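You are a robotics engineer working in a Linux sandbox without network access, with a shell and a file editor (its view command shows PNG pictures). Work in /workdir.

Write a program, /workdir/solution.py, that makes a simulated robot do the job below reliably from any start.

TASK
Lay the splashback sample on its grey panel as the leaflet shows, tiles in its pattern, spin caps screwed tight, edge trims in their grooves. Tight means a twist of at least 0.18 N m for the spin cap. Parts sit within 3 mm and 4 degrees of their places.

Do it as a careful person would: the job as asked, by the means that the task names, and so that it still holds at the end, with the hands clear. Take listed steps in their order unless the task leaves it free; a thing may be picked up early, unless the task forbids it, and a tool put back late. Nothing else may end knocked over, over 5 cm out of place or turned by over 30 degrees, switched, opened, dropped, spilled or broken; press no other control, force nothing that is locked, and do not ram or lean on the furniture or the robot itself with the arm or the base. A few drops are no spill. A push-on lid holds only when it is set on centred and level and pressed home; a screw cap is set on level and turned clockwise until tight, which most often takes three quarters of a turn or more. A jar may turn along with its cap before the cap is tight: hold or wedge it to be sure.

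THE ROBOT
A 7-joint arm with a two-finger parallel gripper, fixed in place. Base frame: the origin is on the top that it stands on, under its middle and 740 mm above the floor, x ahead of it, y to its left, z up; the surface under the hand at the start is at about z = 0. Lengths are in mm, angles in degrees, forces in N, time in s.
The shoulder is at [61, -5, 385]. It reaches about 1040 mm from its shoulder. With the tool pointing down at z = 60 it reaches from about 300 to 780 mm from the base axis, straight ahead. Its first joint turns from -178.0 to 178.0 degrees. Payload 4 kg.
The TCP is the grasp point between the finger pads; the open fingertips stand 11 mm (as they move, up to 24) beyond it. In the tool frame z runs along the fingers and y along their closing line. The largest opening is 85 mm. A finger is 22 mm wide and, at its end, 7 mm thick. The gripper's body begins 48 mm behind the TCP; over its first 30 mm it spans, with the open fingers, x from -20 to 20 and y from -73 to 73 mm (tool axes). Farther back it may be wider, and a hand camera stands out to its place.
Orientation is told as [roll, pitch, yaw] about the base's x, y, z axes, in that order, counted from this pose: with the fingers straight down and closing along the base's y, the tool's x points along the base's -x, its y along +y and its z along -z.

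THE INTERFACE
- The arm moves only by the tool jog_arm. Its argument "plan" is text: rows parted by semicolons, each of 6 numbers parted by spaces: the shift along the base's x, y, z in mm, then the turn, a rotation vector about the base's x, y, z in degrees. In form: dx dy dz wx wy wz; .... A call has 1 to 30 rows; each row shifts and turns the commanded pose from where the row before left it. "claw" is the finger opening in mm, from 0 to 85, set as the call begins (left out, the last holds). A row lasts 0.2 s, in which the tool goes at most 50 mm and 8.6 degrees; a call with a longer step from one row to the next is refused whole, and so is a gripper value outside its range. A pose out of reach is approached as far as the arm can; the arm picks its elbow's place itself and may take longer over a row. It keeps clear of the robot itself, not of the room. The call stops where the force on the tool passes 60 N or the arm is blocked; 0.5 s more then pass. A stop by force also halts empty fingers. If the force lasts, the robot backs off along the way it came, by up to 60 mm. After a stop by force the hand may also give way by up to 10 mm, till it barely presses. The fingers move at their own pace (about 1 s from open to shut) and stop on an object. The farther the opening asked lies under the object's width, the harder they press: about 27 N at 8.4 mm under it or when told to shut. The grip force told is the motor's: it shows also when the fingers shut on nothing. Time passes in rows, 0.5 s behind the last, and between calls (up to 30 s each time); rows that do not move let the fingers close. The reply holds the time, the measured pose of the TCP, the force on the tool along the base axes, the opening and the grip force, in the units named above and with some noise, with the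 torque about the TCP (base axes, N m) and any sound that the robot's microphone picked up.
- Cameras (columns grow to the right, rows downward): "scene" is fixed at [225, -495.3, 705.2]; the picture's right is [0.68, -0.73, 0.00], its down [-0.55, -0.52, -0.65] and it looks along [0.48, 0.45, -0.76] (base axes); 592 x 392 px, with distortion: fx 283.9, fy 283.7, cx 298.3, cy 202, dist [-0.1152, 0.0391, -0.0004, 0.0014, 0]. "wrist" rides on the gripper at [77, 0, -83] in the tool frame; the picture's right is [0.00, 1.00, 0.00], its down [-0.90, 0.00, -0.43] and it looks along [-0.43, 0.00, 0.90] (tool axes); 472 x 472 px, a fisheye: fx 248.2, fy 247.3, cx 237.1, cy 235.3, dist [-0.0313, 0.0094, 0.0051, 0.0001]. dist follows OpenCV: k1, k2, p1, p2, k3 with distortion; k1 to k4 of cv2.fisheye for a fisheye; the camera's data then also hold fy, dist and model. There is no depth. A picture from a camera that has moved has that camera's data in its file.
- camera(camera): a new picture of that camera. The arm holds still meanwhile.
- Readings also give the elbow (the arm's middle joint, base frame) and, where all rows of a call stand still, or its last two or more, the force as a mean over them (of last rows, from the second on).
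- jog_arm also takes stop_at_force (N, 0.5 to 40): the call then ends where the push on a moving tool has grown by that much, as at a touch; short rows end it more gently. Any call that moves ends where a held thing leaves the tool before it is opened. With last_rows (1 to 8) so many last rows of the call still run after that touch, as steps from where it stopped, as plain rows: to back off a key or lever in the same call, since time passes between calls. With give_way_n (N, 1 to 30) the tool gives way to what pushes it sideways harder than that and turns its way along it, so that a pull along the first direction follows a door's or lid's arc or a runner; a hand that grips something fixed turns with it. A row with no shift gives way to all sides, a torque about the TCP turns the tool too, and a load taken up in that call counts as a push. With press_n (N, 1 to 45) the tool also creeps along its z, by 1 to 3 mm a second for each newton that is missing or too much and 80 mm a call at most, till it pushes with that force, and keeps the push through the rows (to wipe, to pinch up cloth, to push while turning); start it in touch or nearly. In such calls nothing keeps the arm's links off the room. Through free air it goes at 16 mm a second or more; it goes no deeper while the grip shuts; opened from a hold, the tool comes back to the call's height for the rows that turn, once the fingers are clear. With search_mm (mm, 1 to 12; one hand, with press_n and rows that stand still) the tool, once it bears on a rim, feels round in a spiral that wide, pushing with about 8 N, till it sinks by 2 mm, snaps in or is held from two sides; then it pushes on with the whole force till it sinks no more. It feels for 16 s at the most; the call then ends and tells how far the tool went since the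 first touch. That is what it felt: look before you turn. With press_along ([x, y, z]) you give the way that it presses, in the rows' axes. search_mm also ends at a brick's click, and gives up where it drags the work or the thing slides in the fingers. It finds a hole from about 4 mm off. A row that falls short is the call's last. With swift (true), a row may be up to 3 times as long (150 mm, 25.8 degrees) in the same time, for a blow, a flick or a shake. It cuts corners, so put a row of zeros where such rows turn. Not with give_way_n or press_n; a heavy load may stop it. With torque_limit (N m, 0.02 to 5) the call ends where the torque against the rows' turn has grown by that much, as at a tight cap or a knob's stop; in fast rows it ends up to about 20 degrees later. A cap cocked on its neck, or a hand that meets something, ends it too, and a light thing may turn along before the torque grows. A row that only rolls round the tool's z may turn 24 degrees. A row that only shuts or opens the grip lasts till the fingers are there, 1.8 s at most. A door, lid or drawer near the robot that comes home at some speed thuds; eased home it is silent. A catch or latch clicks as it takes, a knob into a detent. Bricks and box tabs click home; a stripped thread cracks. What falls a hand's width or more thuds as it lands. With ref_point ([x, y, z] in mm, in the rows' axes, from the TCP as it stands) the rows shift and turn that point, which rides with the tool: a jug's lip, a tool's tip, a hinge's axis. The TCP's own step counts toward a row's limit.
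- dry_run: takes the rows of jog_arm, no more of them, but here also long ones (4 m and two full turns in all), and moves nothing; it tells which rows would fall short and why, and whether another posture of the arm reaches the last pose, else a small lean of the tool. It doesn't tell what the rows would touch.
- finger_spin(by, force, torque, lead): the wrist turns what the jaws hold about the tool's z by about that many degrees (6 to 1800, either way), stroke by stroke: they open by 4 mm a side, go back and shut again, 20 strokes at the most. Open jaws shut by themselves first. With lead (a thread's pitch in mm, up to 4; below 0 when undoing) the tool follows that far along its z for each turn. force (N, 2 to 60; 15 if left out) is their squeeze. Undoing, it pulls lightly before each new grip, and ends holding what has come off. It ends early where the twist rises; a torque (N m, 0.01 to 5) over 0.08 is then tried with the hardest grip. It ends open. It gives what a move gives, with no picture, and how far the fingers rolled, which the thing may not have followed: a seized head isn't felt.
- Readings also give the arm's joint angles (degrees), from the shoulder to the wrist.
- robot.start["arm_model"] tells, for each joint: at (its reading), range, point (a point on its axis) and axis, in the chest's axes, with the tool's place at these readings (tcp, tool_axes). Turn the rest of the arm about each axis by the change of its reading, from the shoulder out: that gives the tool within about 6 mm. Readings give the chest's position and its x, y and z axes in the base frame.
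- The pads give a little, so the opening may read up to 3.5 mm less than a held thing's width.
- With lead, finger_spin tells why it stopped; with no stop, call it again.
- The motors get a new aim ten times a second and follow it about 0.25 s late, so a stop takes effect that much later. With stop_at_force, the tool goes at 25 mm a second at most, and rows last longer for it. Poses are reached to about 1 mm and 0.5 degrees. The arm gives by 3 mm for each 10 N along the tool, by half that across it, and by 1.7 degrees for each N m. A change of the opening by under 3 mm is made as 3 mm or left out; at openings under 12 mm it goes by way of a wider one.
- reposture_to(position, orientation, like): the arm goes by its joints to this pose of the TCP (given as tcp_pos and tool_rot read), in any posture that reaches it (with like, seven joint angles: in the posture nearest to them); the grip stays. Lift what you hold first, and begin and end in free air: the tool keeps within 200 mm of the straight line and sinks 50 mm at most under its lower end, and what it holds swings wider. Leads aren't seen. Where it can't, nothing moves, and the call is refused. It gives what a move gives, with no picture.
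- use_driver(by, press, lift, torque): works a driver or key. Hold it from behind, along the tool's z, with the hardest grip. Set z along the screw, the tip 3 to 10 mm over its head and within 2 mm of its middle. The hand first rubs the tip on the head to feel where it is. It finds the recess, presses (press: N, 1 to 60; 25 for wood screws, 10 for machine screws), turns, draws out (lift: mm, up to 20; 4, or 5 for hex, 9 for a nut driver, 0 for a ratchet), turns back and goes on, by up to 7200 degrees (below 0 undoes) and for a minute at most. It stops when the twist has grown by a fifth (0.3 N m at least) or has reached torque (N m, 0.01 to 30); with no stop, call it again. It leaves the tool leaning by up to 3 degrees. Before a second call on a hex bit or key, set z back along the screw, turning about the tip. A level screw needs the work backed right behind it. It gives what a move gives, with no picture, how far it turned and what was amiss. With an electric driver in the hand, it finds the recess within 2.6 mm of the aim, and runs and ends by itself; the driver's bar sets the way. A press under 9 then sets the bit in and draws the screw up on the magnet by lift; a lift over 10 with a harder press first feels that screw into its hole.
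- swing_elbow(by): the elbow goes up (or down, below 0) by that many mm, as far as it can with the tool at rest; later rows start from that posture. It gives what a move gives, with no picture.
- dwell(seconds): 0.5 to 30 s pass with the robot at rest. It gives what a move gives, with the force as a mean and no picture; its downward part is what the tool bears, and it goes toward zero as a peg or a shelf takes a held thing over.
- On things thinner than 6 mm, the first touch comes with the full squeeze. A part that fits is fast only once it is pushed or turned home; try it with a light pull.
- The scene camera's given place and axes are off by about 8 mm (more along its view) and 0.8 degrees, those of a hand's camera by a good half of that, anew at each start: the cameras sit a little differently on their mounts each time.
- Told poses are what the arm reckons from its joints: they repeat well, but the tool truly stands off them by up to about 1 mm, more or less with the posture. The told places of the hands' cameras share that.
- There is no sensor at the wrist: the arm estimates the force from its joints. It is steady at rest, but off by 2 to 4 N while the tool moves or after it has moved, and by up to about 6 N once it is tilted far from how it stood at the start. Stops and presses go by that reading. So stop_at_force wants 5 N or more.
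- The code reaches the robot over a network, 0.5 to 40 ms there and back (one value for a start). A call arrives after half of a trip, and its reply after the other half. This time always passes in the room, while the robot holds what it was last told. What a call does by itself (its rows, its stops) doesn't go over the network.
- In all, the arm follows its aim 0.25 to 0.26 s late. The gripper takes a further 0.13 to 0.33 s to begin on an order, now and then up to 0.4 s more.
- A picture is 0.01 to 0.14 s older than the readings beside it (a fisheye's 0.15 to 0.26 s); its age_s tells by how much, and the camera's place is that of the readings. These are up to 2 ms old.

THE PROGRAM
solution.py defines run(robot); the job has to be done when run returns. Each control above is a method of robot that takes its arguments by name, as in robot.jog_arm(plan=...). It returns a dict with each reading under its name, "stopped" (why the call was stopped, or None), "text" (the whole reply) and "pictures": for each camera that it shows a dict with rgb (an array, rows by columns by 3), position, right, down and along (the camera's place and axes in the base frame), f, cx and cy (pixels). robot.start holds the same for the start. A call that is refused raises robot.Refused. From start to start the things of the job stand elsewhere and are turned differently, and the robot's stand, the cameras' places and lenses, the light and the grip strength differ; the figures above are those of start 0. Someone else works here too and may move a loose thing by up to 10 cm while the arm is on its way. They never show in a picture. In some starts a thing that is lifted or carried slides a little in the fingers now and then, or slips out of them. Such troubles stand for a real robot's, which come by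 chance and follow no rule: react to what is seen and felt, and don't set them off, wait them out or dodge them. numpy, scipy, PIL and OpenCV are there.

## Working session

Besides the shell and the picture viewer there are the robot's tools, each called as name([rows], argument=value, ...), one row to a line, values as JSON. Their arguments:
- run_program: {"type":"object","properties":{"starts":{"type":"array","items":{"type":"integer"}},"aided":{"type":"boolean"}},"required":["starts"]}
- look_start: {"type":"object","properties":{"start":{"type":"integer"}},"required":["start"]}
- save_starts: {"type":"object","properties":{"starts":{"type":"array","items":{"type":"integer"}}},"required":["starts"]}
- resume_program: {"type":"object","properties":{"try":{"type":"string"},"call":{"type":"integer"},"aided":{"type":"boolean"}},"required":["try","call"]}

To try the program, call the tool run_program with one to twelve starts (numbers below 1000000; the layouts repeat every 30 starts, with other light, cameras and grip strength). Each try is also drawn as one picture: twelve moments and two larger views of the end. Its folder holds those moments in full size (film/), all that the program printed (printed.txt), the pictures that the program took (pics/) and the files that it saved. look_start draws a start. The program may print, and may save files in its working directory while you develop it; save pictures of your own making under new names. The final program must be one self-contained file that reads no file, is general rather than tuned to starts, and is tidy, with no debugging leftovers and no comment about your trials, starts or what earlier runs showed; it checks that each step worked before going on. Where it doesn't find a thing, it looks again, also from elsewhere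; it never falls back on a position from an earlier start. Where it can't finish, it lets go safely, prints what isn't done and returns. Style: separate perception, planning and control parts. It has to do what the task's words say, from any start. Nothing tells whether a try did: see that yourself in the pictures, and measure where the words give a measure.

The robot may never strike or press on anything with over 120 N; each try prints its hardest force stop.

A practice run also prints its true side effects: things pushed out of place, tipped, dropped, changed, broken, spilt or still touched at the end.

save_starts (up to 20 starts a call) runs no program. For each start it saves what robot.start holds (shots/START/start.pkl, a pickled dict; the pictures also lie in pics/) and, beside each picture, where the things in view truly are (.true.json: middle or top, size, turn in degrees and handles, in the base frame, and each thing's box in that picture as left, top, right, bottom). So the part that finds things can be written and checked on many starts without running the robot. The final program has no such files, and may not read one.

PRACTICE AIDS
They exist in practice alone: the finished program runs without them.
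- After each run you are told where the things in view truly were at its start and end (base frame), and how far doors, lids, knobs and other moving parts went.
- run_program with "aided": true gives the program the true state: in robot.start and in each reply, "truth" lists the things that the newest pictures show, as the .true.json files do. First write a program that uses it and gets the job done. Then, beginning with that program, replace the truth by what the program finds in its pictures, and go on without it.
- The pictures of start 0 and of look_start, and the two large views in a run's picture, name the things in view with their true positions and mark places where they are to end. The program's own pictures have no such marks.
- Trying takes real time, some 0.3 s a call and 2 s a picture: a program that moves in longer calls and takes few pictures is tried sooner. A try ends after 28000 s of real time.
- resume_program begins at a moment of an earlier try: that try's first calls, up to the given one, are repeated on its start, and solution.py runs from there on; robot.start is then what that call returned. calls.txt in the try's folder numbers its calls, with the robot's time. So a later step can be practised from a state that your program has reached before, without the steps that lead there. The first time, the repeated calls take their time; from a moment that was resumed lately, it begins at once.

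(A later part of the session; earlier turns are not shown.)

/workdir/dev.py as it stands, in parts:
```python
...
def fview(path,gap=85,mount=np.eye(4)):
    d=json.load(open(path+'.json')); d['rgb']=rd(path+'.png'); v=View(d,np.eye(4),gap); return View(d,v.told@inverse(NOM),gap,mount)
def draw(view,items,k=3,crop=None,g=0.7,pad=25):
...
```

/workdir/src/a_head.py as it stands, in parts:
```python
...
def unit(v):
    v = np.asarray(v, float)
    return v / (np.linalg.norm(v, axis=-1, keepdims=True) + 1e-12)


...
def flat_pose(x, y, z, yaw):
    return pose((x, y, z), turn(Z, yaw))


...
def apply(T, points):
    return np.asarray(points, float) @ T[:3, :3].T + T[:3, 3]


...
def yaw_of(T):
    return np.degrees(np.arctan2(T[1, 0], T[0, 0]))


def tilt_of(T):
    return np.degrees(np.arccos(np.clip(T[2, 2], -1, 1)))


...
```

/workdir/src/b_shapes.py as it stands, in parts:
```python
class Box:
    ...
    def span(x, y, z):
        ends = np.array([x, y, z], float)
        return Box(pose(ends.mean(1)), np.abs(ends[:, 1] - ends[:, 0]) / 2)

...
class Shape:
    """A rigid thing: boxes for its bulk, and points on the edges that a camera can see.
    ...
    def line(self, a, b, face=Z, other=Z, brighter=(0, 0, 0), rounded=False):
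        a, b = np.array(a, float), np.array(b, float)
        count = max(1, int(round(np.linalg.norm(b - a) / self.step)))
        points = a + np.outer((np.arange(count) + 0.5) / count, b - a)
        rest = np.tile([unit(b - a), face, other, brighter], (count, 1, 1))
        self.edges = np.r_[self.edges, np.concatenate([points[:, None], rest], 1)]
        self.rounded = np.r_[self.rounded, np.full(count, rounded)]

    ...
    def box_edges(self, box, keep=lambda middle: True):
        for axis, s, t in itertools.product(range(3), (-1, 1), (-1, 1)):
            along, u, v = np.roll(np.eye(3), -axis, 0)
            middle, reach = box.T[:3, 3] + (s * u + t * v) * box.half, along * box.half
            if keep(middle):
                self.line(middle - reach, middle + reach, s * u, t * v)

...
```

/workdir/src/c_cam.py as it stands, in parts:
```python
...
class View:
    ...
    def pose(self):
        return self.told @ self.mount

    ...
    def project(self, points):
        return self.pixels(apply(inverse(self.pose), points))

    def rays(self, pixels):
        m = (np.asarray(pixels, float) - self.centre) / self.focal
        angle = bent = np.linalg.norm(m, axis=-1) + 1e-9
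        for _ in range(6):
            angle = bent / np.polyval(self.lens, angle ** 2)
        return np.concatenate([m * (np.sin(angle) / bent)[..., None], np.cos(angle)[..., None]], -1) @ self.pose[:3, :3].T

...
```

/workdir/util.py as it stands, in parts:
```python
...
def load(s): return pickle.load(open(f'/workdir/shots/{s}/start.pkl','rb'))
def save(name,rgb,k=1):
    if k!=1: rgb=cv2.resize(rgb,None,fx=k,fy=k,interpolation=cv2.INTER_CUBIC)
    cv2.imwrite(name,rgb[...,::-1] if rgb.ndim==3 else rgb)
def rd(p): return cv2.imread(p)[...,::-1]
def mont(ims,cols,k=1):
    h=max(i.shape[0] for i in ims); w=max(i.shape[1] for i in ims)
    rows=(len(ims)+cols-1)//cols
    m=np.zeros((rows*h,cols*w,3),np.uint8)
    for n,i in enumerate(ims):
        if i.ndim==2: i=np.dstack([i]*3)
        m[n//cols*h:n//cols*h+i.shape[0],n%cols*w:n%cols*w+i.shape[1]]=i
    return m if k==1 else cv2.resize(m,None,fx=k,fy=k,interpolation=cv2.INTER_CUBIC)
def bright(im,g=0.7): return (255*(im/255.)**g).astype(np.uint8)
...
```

```bash
cd /workdir && cat t1.py && ls runs/004_start0 runs/004_start0/pics runs/005_start0/pics && cat shots/0/pics/000_wrist.true.json | head -c 1500
```

```text
from dev import *
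kin=Kinematics(load(5))
def follow(q,T,n=12,W=np.ones(7)):
    q=np.array(q,float)[None]; T0=kin.forward(q)[0][0]; d=difference(T0,T)
    for i in list(range(1,n+1))+[n]:
        Ti=nudged(T0,d*i/n); F=kin.forward(np.r_[q,q+np.eye(7)*0.01])[0]
        J=np.array([difference(F[0],f) for f in F[1:]]).T/0.01
        q=q+W*(np.linalg.pinv(J*W)@difference(F[0],Ti))
    return q[0]
for q,p,rpy,real in [([15,41,-20,124,38,21,-66],[367.6,174.8,35],[0,0,-178.8],[24,50,-7,124,43,8,-70]),
  ([8.3,24.6,-30.5,95.2,13.5,63.9,137.6],[399.4,149.6,330],[0,0,0],[-1.7,16.1,-31.8,105.3,9.5,61.1,146.5]),
  ([-1.7,16.1,-31.8,105.3,9.5,61.1,146.5],[350.7,130.5,220],[0,0,0],[1.2,21.4,-28.8,124.7,16.7,37.5,138.4]),
  ([1.2,21.4,-28.8,124.7,16.7,37.5,138.4],[400.2,180.2,200.1],[0.4,-24.8,-0.5],[63.3,24.0,29.8,136.7,55.5,3.6,86.9]),
  ([-74.0,78.6,-98.8,105.1,76.7,95.5,147.5],[422.9,-139.7,199.9],[0.2,-0.3,-90.4],[-66.6,66.5,-88.8,113.0,69.0,80.1,45.3]),
  ([-66.6,66.5,-88.8,113.0,69.0,80.1,45.3],[422.3,-110,75],[0,0,-90],[-60.1,78.6,-75.9,118.2,86.0,72.3,34.1])]:
    print(np.round(follow(q,toolT(dict(tcp_pos=p,tool_rot=rpy)))),real)
runs/004_start0:
calls.txt
film
film.png
log.pkl
pics
printed.txt
solution.py

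runs/004_start0/pics:
000_scene.json
000_scene.png
000_wrist.json
000_wrist.png
002_wrist.json
002_wrist.png
004_wrist.json
004_wrist.png
006_wrist.json
006_wrist.png
009_wrist.json
009_wrist.png
011_wrist.json
011_wrist.png
014_wrist.json
014_wrist.png
016_wrist.json
016_wrist.png
018_wrist.json
018_wrist.png
019_scene.json
019_scene.png
022_wrist.json
022_wrist.png
025_wrist.json
025_wrist.png
027_wrist.json
027_wrist.png
029_wrist.json
029_wrist.png
032_wrist.json
032_wrist.png
033_scene.json
033_scene.png
035_wrist.json
035_wrist.png
036_scene.json
036_scene.png

runs/005_start0/pics:
000_scene.json
000_scene.png
000_wrist.json
000_wrist.png
002_wrist.json
002_wrist.png
005_wrist.json
005_wrist.png
007_wrist.json
007_wrist.png
009_wrist.json
009_wrist.png
013_scene.json
013_scene.png
015_scene.json
015_scene.png
017_scene.json
017_scene.png
020_wrist.json
020_wrist.png
022_wrist.json
022_wrist.png
026_wrist.json
026_wrist.png
031_wrist.json
031_wrist.png
034_wrist.json
034_wrist.png
037_wrist.json
037_wrist.png
039_wrist.json
039_wrist.png
041_wrist.json
041_wrist.png
044_wrist.json
044_wrist.png
046_wrist.json
046_wrist.png
{"time_s": 0.0, "things": [{"name": "cement backer panel", "centre": [261.0, 118.0, 12.0], "size": [350.0, 210.0, 24.0], "yaw": -80.0, "tilt": 0, "foot_top_z": [0.0, 24.0], "box": [40, -2, 299, 170]}, {"name": "green splashback tile", "centre": [73.0, 483.0, 5.0], "size": [100.0, 50.0, 10.0], "yaw": 75.0, "tilt": 0, "foot_top_z": [0.0, 10.0], "box": [344, -25, 420, 33]}, {"name": "cream splashback tile", "centre": [212.0, 445.0, 14.0], "size": [100.0, 50.0, 10.0], "yaw": 0.0, "tilt": 0, "foot_top_z": [9.0, 19.0], "box": [341, 26, 402, 94]}, {"name": "blue splashback tile", "centre": [212.0, 362.0, 14.0], "size": [100.0, 50.0, 10.0], "yaw": 0.0, "tilt":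 0, "foot_top_z": [9.0, 19.0], "box": [301, 18, 357, 82]}, {"name": "cream splashback tile", "centre": [325.0, 445.0, 14.0], "size": [100.0, 50.0, 10.0], "yaw": 0.0, "tilt": 0, "foot_top_z": [9.0, 19.0], "box": [345, 86, 396, 152]}, {"name": "blue splashback tile", "centre": [325.0, 362.0, 14.0], "size": [100.0, 50.0, 10.0], "yaw": 0.0, "tilt": 0, "foot_top_z": [9.0, 19.0], "box": [303, 79, 353, 145]}, {"name": "green splashback tile", "centre": [325.0, 528.0, 14.0], "size": [100.0, 50.0, 10.0], "yaw": 0.0, "tilt": 0, "foot_top_z": [9.0, 19.0], "box": [382, 94, 431, 159]}, {"name": "blue splashback tile", "centre": [438.0, 362.0, 14.0], "size": [100.0, 50.0, 10.0], "yaw": 0.0, "tilt": 0, "foot_top_z": [9.0, 19.0], "box": [303, 148, 343, 209]}, {"name": "green splashback tile", "centre": [471.0, 527.0, 14.0], "size": [100.0, 50.0
```

View /workdir/start0/pics/000_scene.png

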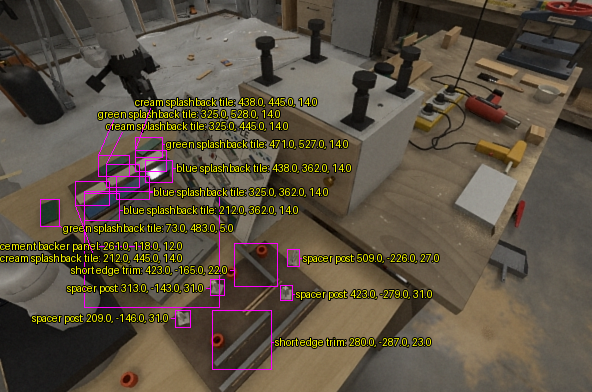

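```bash
cd /workdir && python3 -c "
from dev import *
ims=[bright(rd(f'runs/004_start0/pics/{n:03d}_wrist.png')) for n in (25,27,29,32,35)]+[bright(rd(f'runs/005_start0/pics/{n:03d}_wrist.png')) for n in (31,34,37)]
save('v/a.png',mont(ims,4))
"; ls v | head -80
```

```text
a.png
b.png
sc0.png
sc1.png
sc2.png
sc3.png
sc4.png
```

View /workdir/v/a.png

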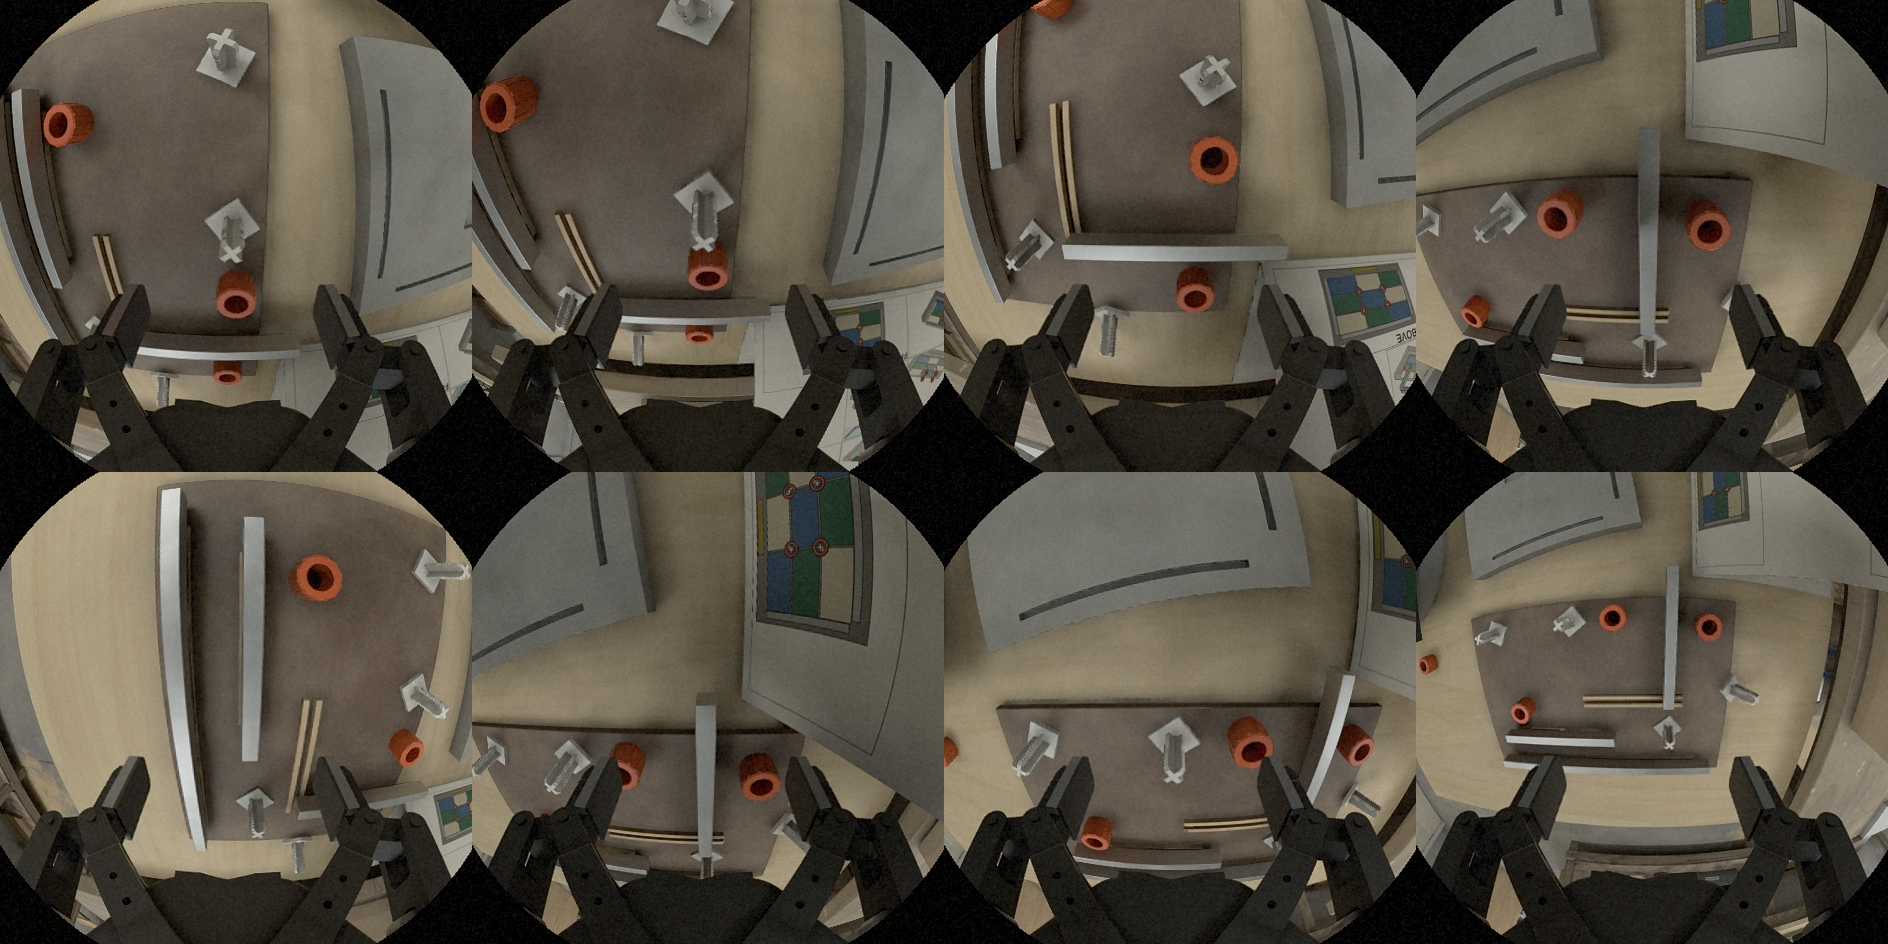

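```bash
cd /workdir && cat > t2.py <<'E'
from dev import *
m=pickle.load(open('m0.pkl','rb'))
V={n:fview(f'runs/004_start0/pics/{n:03d}_wrist',85,m) for n in (22,25,27,29,32,35)}
V.update({100+n:fview(f'runs/005_start0/pics/{n:03d}_wrist',85,m) for n in (31,34,37)})
def crop(v,P,h=45,k=5):
    u=v.project(np.array(P,float)); im=cv2.copyMakeBorder(bright(v.rgb.astype(np.uint8)),h,h,h,h,0); u=np.round(u).astype(int).clip(0,471)
    return cv2.resize(im[u[1]:u[1]+2*h,u[0]:u[0]+2*h],None,fx=k,fy=k,interpolation=cv2.INTER_CUBIC)
if __name__=='__main__':
    ims=[crop(V[n],P,45,4) for n,P in [(25,(313,-143,31)),(27,(313,-143,31)),(29,(313,-143,31)),(32,(313,-143,31)),(134,(313,-143,31)),(25,(209,-146,31)),(35,(313,-143,31)),(35,(423,-279,31)),(29,(509,-226,27)),(32,(423,-279,31))]]
    save('v/a.png',mont(ims,5))
    for t in json.load(open('shots/0/pics/000_scene.true.json'))['things']: print(t['name'],t['centre'],t['size'],t['yaw'],t['tilt'])
E
python3 t2.py | grep -v tile
```

```text
cement backer panel [261.0, 118.0, 12.0] [350.0, 210.0, 24.0] -80.0 0
spacer post [209.0, -146.0, 31.0] [26.0, 26.0, 43.0] -27.0 0
spacer post [423.0, -279.0, 31.0] [26.0, 26.0, 43.0] -51.0 0
spacer post [313.0, -143.0, 31.0] [26.0, 26.0, 43.0] -145.0 0
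spacer post [509.0, -226.0, 27.0] [26.0, 26.0, 43.0] 49.0 29
short edge trim [280.0, -287.0, 23.0] [156.0, 12.0, 25.0] 0.0 0
short edge trim [423.0, -165.0, 22.0] [156.0, 12.0, 25.0] 89.0 1
```

View /workdir/v/a.png

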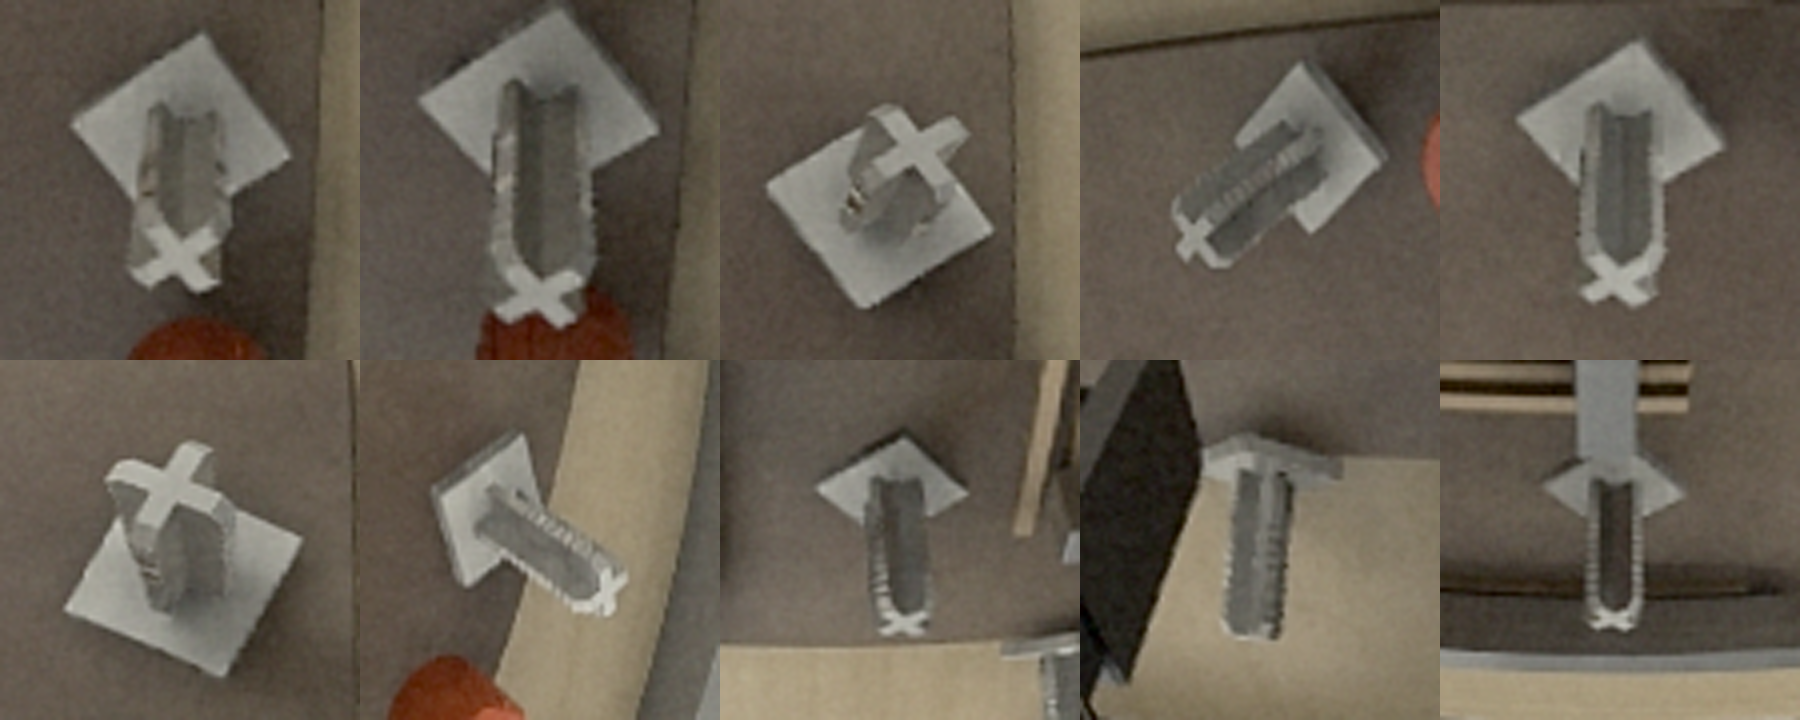

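```bash
cd /workdir && cat > t3.py <<'E'
from t2 import *
def post(b=13,t=3,h=43,a=7,w=1.5,top=5,taper=3):
    base=Box.span((-b,b),(-b,b),(0,t))
    s=Shape('post',[base,Box.span((-a,a),(-w,w),(t,h-taper)),Box.span((-w,w),(-a,a),(t,h-taper)),Box.span((-top,top),(-w,w),(t,h)),Box.span((-w,w),(-top,top),(t,h))],1.0)
    s.box_edges(base)
    for u,v in ((X,Y),(Y,X),(-X,Y),(-Y,X)):
        s.line(u*top-v*w+Z*h,u*top+v*w+Z*h,Z,Z,-u)
        for k in (-1,1):
            s.line(u*w+k*v*w+Z*h,u*top+k*v*w+Z*h,Z,Z,-k*v)
            s.line(u*a+k*v*w+Z*t,u*a+k*v*w+Z*(h-taper),u,k*v)
            s.line(u*top+k*v*w+Z*h,u*a+k*v*w+Z*(h-taper),unit(u+Z),k*v)
            s.line(u*w+k*v*w+Z*t,u*a+k*v*w+Z*t,k*v,k*v,k*v)
    return s
objs=[(flat_pose(313,-143,9,-145),[25,27,29,32,134,35]),(flat_pose(423,-279,9,-51),[29,32,35,137]),(flat_pose(209,-146,9,-27),[25,27,32,134])]
def sc(**k):
    s=post(**k); r=[fit(s,T,[V[n] for n in ns]) for T,ns in objs]; return np.mean([x[1] for x in r]),r
P=dict(b=13,t=3,h=43,a=7,w=1.5,top=5,taper=3)
for it in range(2):
  for key,rng in dict(b=[12.6,12.8,13,13.2],t=[2,2.5,3,3.5,4,4.5],h=[42,42.5,43,43.5,44],a=[6,6.5,7,7.5,8],w=[1.2,1.35,1.5,1.7,1.9],top=[4.5,5,5.5,6],taper=[2,3,4,5]).items():
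    ss=[sc(**{**P,key:v})[0] for v in rng]; P[key]=rng[int(np.argmax(ss))]; print(key,rng,np.round(ss,3)*100)
print(P); s,r=sc(**P)
for T,q in r: print(T[:3,3],yaw_of(T),tilt_of(T),q)
save('v/a.png',mont([draw(V[n],[(post(**P),r[0][0])],5,80) for n in (25,27,29,35)],4))
E
time python3 t3.py
```

```text
b [12.6, 12.8, 13, 13.2] [53.9 55.6 56.  54.7]
t [2, 2.5, 3, 3.5, 4, 4.5] [53.8 54.9 56.  56.7 57.2 56.8]
h [42, 42.5, 43, 43.5, 44] [57.3 57.5 57.2 56.3 55.3]
a [6, 6.5, 7, 7.5, 8] [48.9 52.  57.5 55.9 51.7]
w [1.2, 1.35, 1.5, 1.7, 1.9] [55.1 56.7 57.5 56.8 54.4]
top [4.5, 5, 5.5, 6] [56.7 57.5 58.  58.2]
taper [2, 3, 4, 5] [58.4 58.2 58.1 57.8]
b [12.6, 12.8, 13, 13.2] [56.  58.1 58.4 56.5]
t [2, 2.5, 3, 3.5, 4, 4.5] [54.4 55.8 56.9 57.9 58.4 57.6]
h [42, 42.5, 43, 43.5, 44] [58.1 58.4 57.5 56.4 55.2]
a [6, 6.5, 7, 7.5, 8] [49.7 52.8 58.4 55.9 51.9]
w [1.2, 1.35, 1.5, 1.7, 1.9] [55.4 57.3 58.4 57.5 55.2]
top [4.5, 5, 5.5, 6] [57.3 58.1 58.3 58.4]
taper [2, 3, 4, 5] [58.4 58.2 58.1 57.8]
{'b': 13, 't': 4, 'h': 42.5, 'a': 7, 'w': 1.5, 'top': 6, 'taper': 2}
[ 312.92 -143.59   10.83] -144.4858474527318 0.3641487001405701 0.6299670894845707
[ 422.52 -279.7    11.54] -50.962295887436 0.29695670952017417 0.5315627614442759
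[ 209.33 -146.24   12.76] -26.930262011303054 1.0473509800509075 0.5891638406224006
real	0m8.160s
user	0m8.037s
sys	0m0.186s
```

View /workdir/v/a.png

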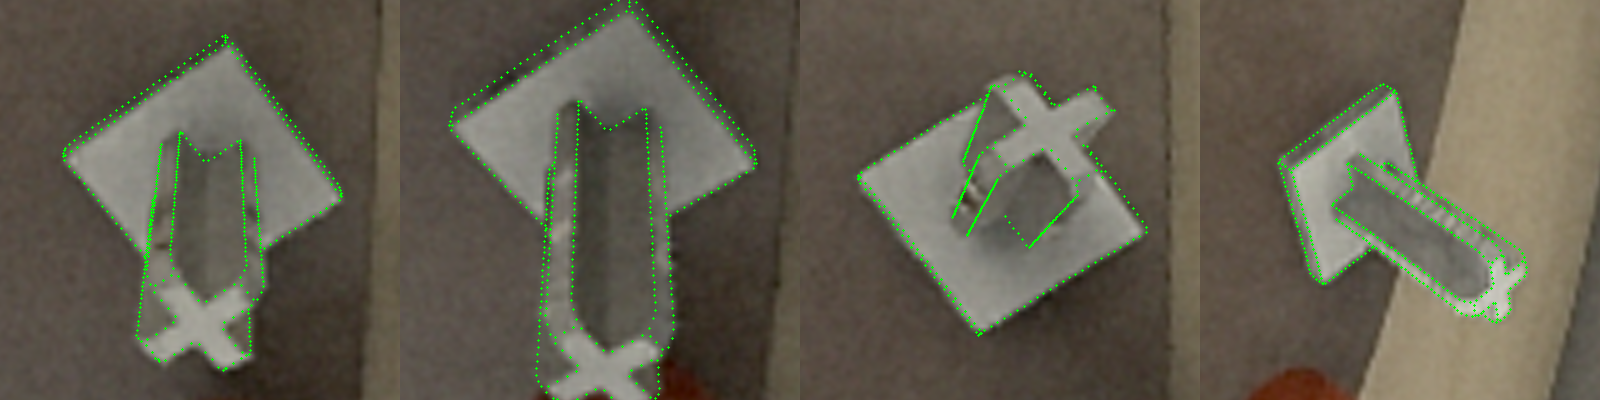

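```bash
cd /workdir && cat > t4.py <<'E'
from t2 import *
from util import tri
def ring(s,r,z,face,inward=False,n=36,br=0):
    for a in np.linspace(0,2*np.pi,n,endpoint=False):
        u=np.array([np.cos(a),np.sin(a),0]); t=np.cross(Z,u); d=np.pi*r/n
        s.line(u*r+Z*z-t*d/3,u*r+Z*z+t*d/3,face,face if inward else u,u*br)
def cap(R=14,r=8,h=26):
    s=Shape('cap',[Box.span((-R*.7,R*.7),(-R*.7,R*.7),(0,h))],2.0)
    ring(s,R,h,Z); ring(s,r,h,Z,True,24,1); ring(s,R,0,-Z)
    n=24
    for a in np.linspace(0,2*np.pi,n,endpoint=False):
        f=lambda a:np.array([np.cos(a),np.sin(a),0])
        s.line(f(a)*R,f(a)*R+Z*h,f(a-np.pi/n),f(a+np.pi/n),rounded=True)
    return s
objs=[(flat_pose(368,-135,9,0),[25,27,29,32,134,137]),(flat_pose(465,-160,9,0),[29,32,131,137]),(flat_pose(255,-260,9,0),[25,27,35,137])]
if __name__=='__main__':
  for n,uv in [(29,(268,160)),(32,(143,216)),(29,(250,296)),(32,(295,230)),(35,(320,108)),(25,(62,123))]:
    v=V[n]; d=v.rays(np.array(uv,float)); print(v.pose[:3,3]+d*(35-v.pose[2,3])/d[2])
E
python3 t4.py
```

```text
[ 363.42 -143.4    35.  ]
[ 367.36 -139.29   35.  ]
[ 458.12 -151.76   35.  ]
[ 461.62 -149.85   35.  ]
[ 238.   -250.23   35.  ]
[ 235.9  -244.76   35.  ]
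```

```bash
cd /workdir && cat > t5.py <<'E'
from t4 import *
objs=[(flat_pose(365,-141,10,0),[25,27,29,32,134,137]),(flat_pose(460,-151,10,0),[29,32,131,137]),(flat_pose(237,-248,10,0),[25,27,35,137])]
def sc(**k):
    s=cap(**k); r=[fit(s,T,[V[n] for n in ns],np.eye(6)[:3],(8,5,3,2,1.5)) for T,ns in objs]; return np.mean([x[1] for x in r]),r
P=dict(R=14,r=8,h=26)
for it in range(2):
  for key,rng in dict(R=[12.5,13,13.5,14,14.5],r=[6.5,7,7.5,8,8.5],h=[20,22,23,24,25,26,28]).items():
    ss=[sc(**{**P,key:v})[0] for v in rng]; P[key]=rng[int(np.argmax(ss))]; print(key,rng,np.round(ss,3)*100)
print(P); s,r=sc(**P)
for T,q in r: print(T[:3,3],yaw_of(T),tilt_of(T),q)
save('v/a.png',mont([draw(V[n],[(cap(**P),r[0][0])],5,70) for n in (25,27,29,32,134)]+[crop(V[n],apply(r[i][0],[0,0,15]),35,5) for i,n in [(0,29),(0,32),(0,134),(2,35),(2,27)]],5))
E
python3 t5.py
```

```text
R [12.5, 13, 13.5, 14, 14.5] [43.7 49.4 54.  58.9 52.5]
r [6.5, 7, 7.5, 8, 8.5] [47.1 49.9 55.4 58.9 53.9]
h [20, 22, 23, 24, 25, 26, 28] [63.3 66.5 65.  61.5 59.3 58.9 59. ]
R [12.5, 13, 13.5, 14, 14.5] [38.9 46.9 56.5 66.5 58.2]
r [6.5, 7, 7.5, 8, 8.5] [54.9 56.9 62.6 66.5 61. ]
h [20, 22, 23, 24, 25, 26, 28] [63.3 66.5 65.  61.5 59.3 58.9 59. ]
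{'R': 14, 'r': 8, 'h': 22}
[ 363.7  -141.66   12.03] 0.0 0.0 0.595990825702619
[ 460.93 -150.84   12.68] 0.0 0.0 0.7403968738769281
[ 236.02 -249.64   11.63] 0.0 0.0 0.6584611668938896
```

View /workdir/v/a.png

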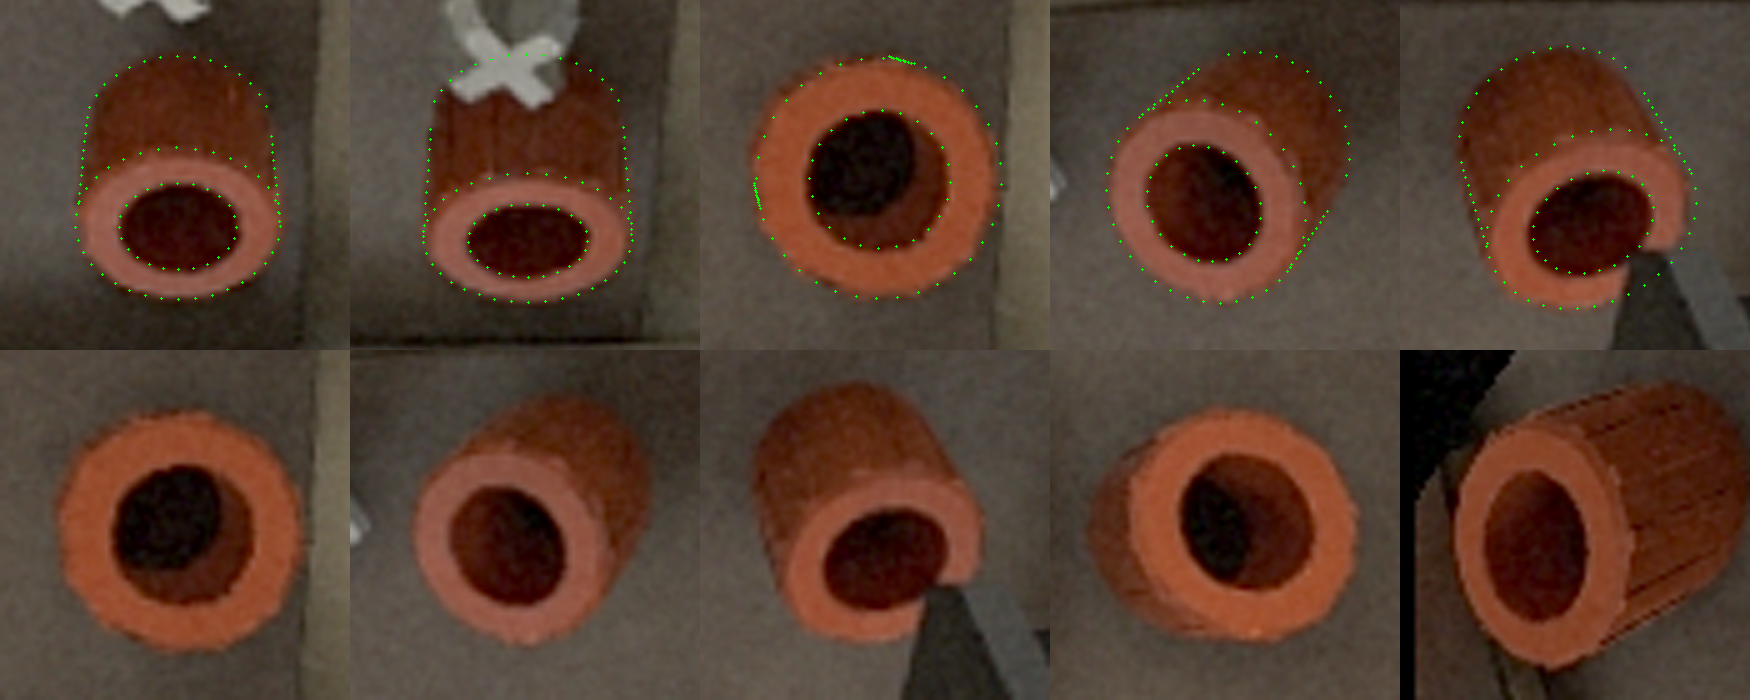

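```bash
cd /workdir && cat > t6.py <<'E'
from t2 import *
V5={n:fview(f'runs/005_start0/pics/{n:03d}_wrist',85,m) for n in (39,41,44,46,26,22,20)}
ims=[crop(V[29],(423,-165,22),130,3),crop(V[35],(280,-300,22),130,3),crop(V[27],(423,-165,22),130,3)]+[cv2.resize(bright(V5[n].rgb.astype(np.uint8)),(780,780)) for n in (39,41,44)]
save('v/a.png',mont(ims,3))
E
python3 t6.py
```

```text
(no output)
```

View /workdir/v/a.png

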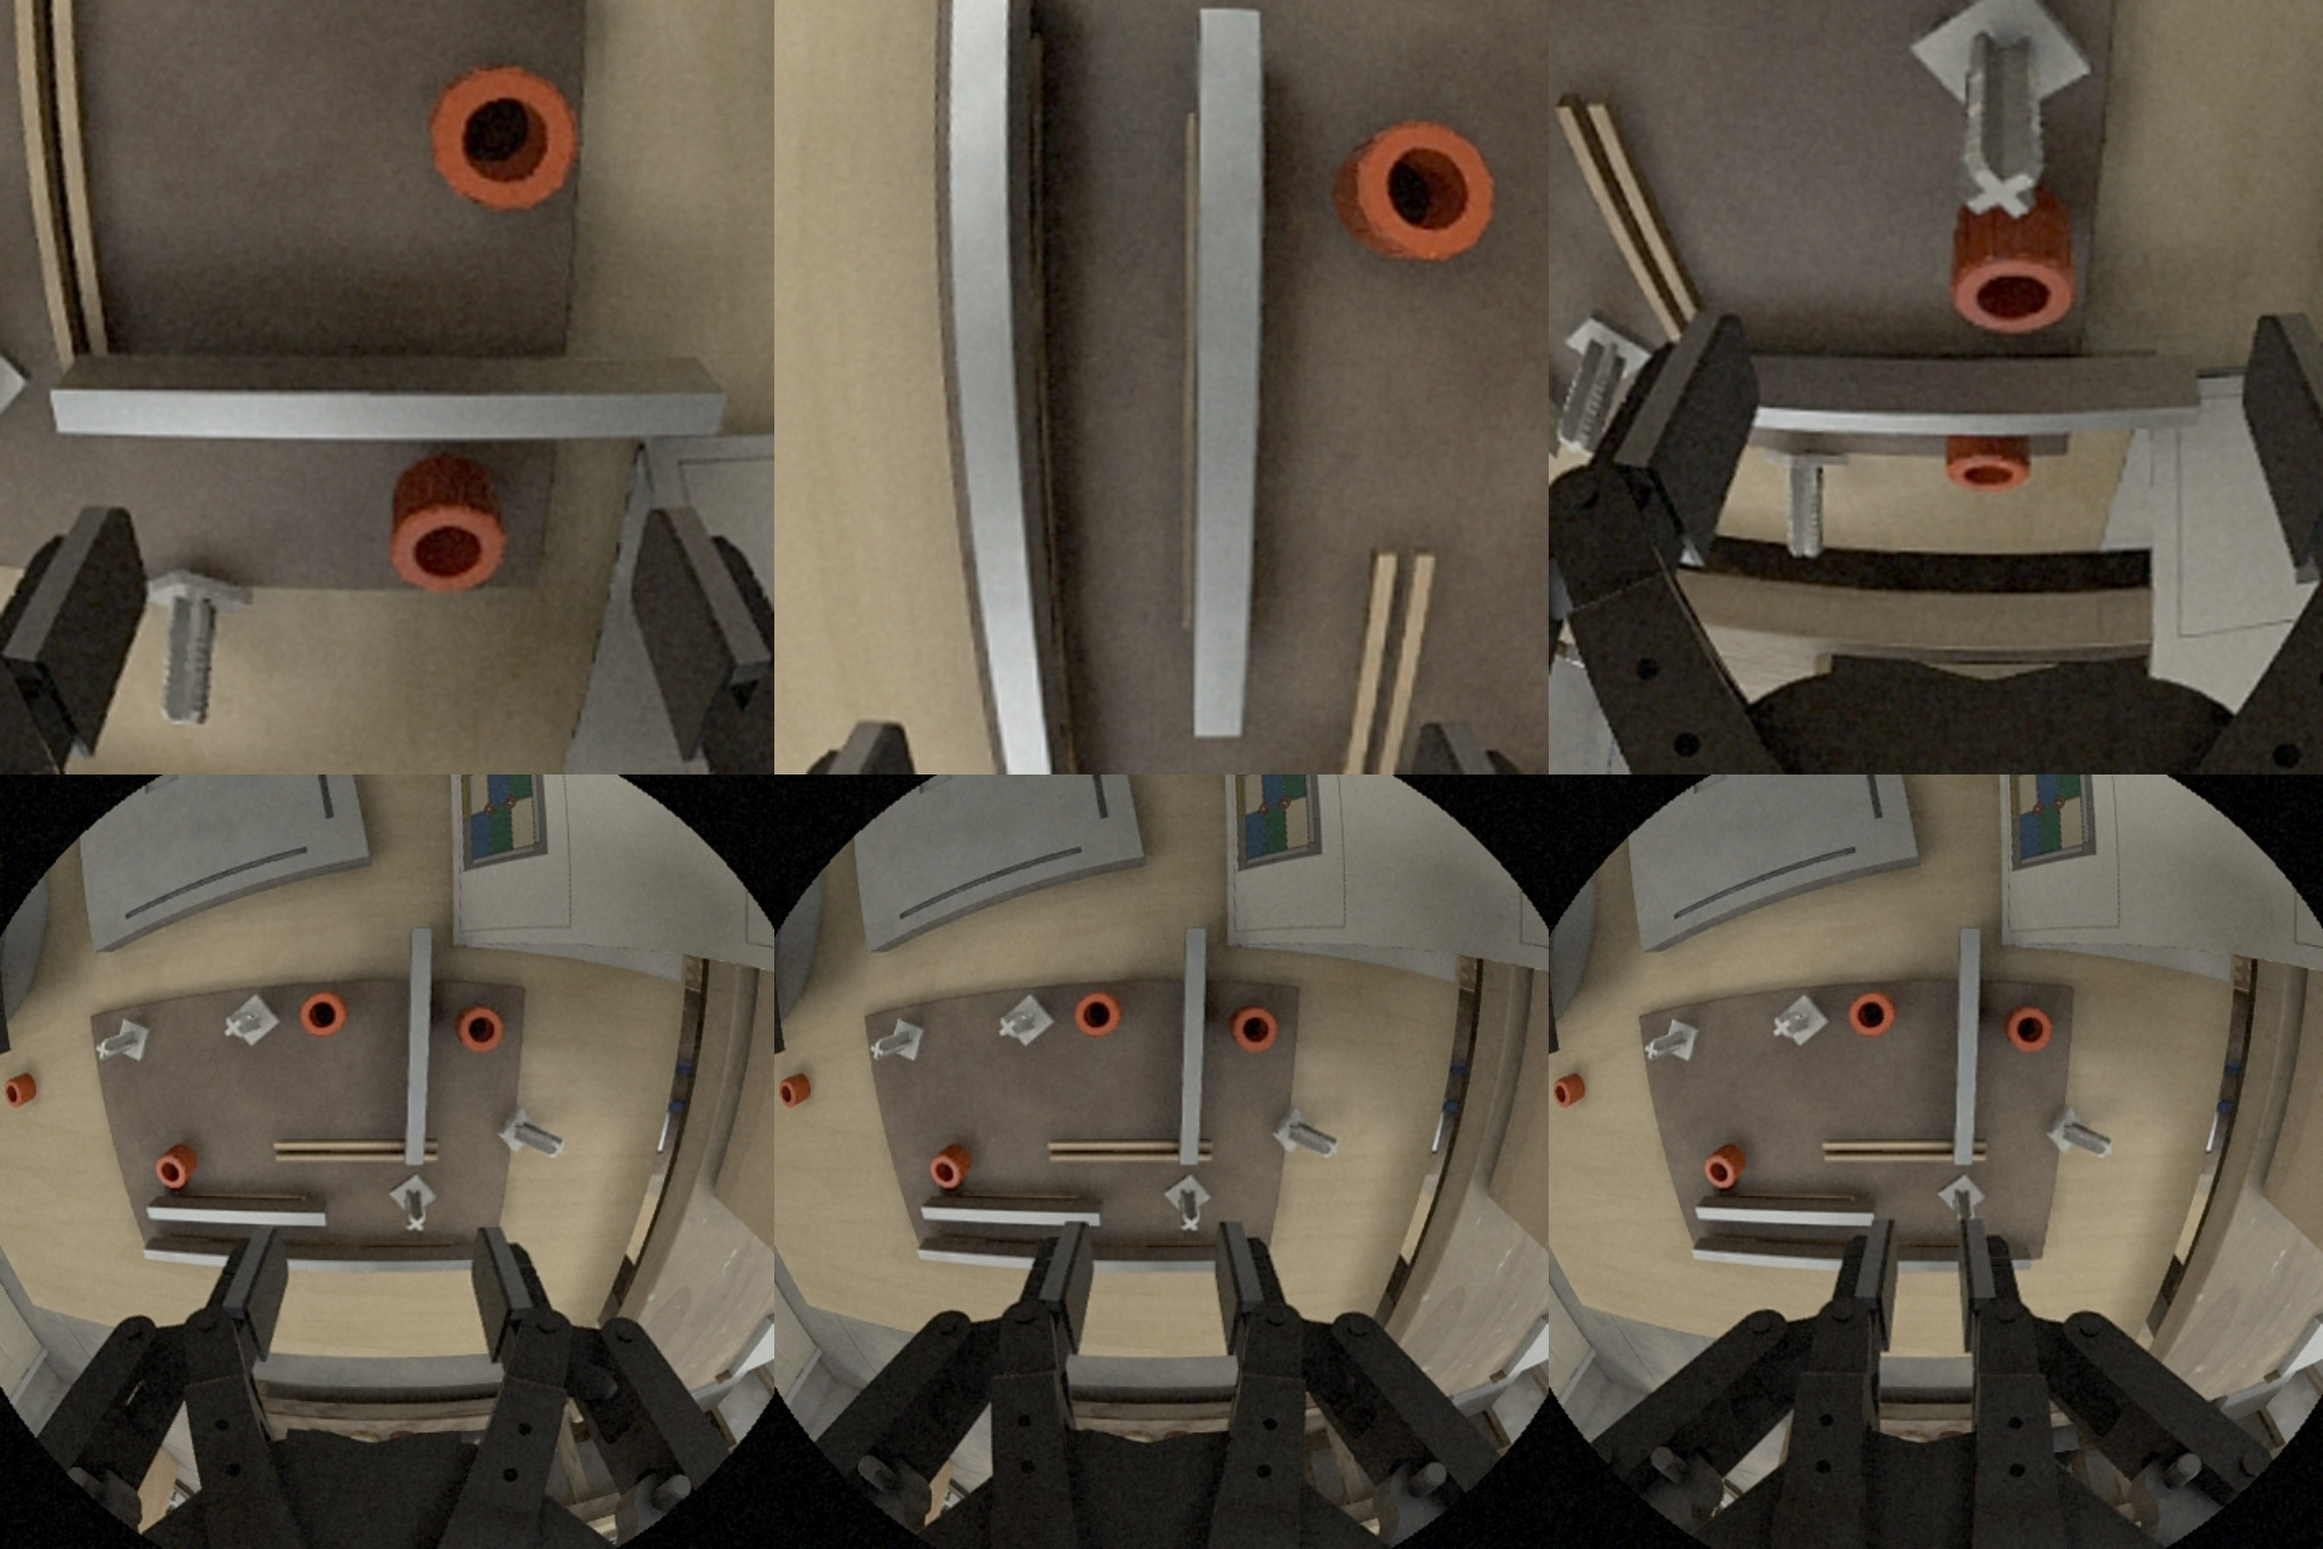

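```bash
cd /workdir
python3 -c "
from dev import *
ims=[cv2.resize(bright(rd(f'shots/{n}/pics/000_wrist.png'))[:330],None,fx=.55,fy=.55,interpolation=cv2.INTER_AREA) for n in range(30)]
save('v/a.png',mont(ims,6))
"
```

```text
(no output)
```

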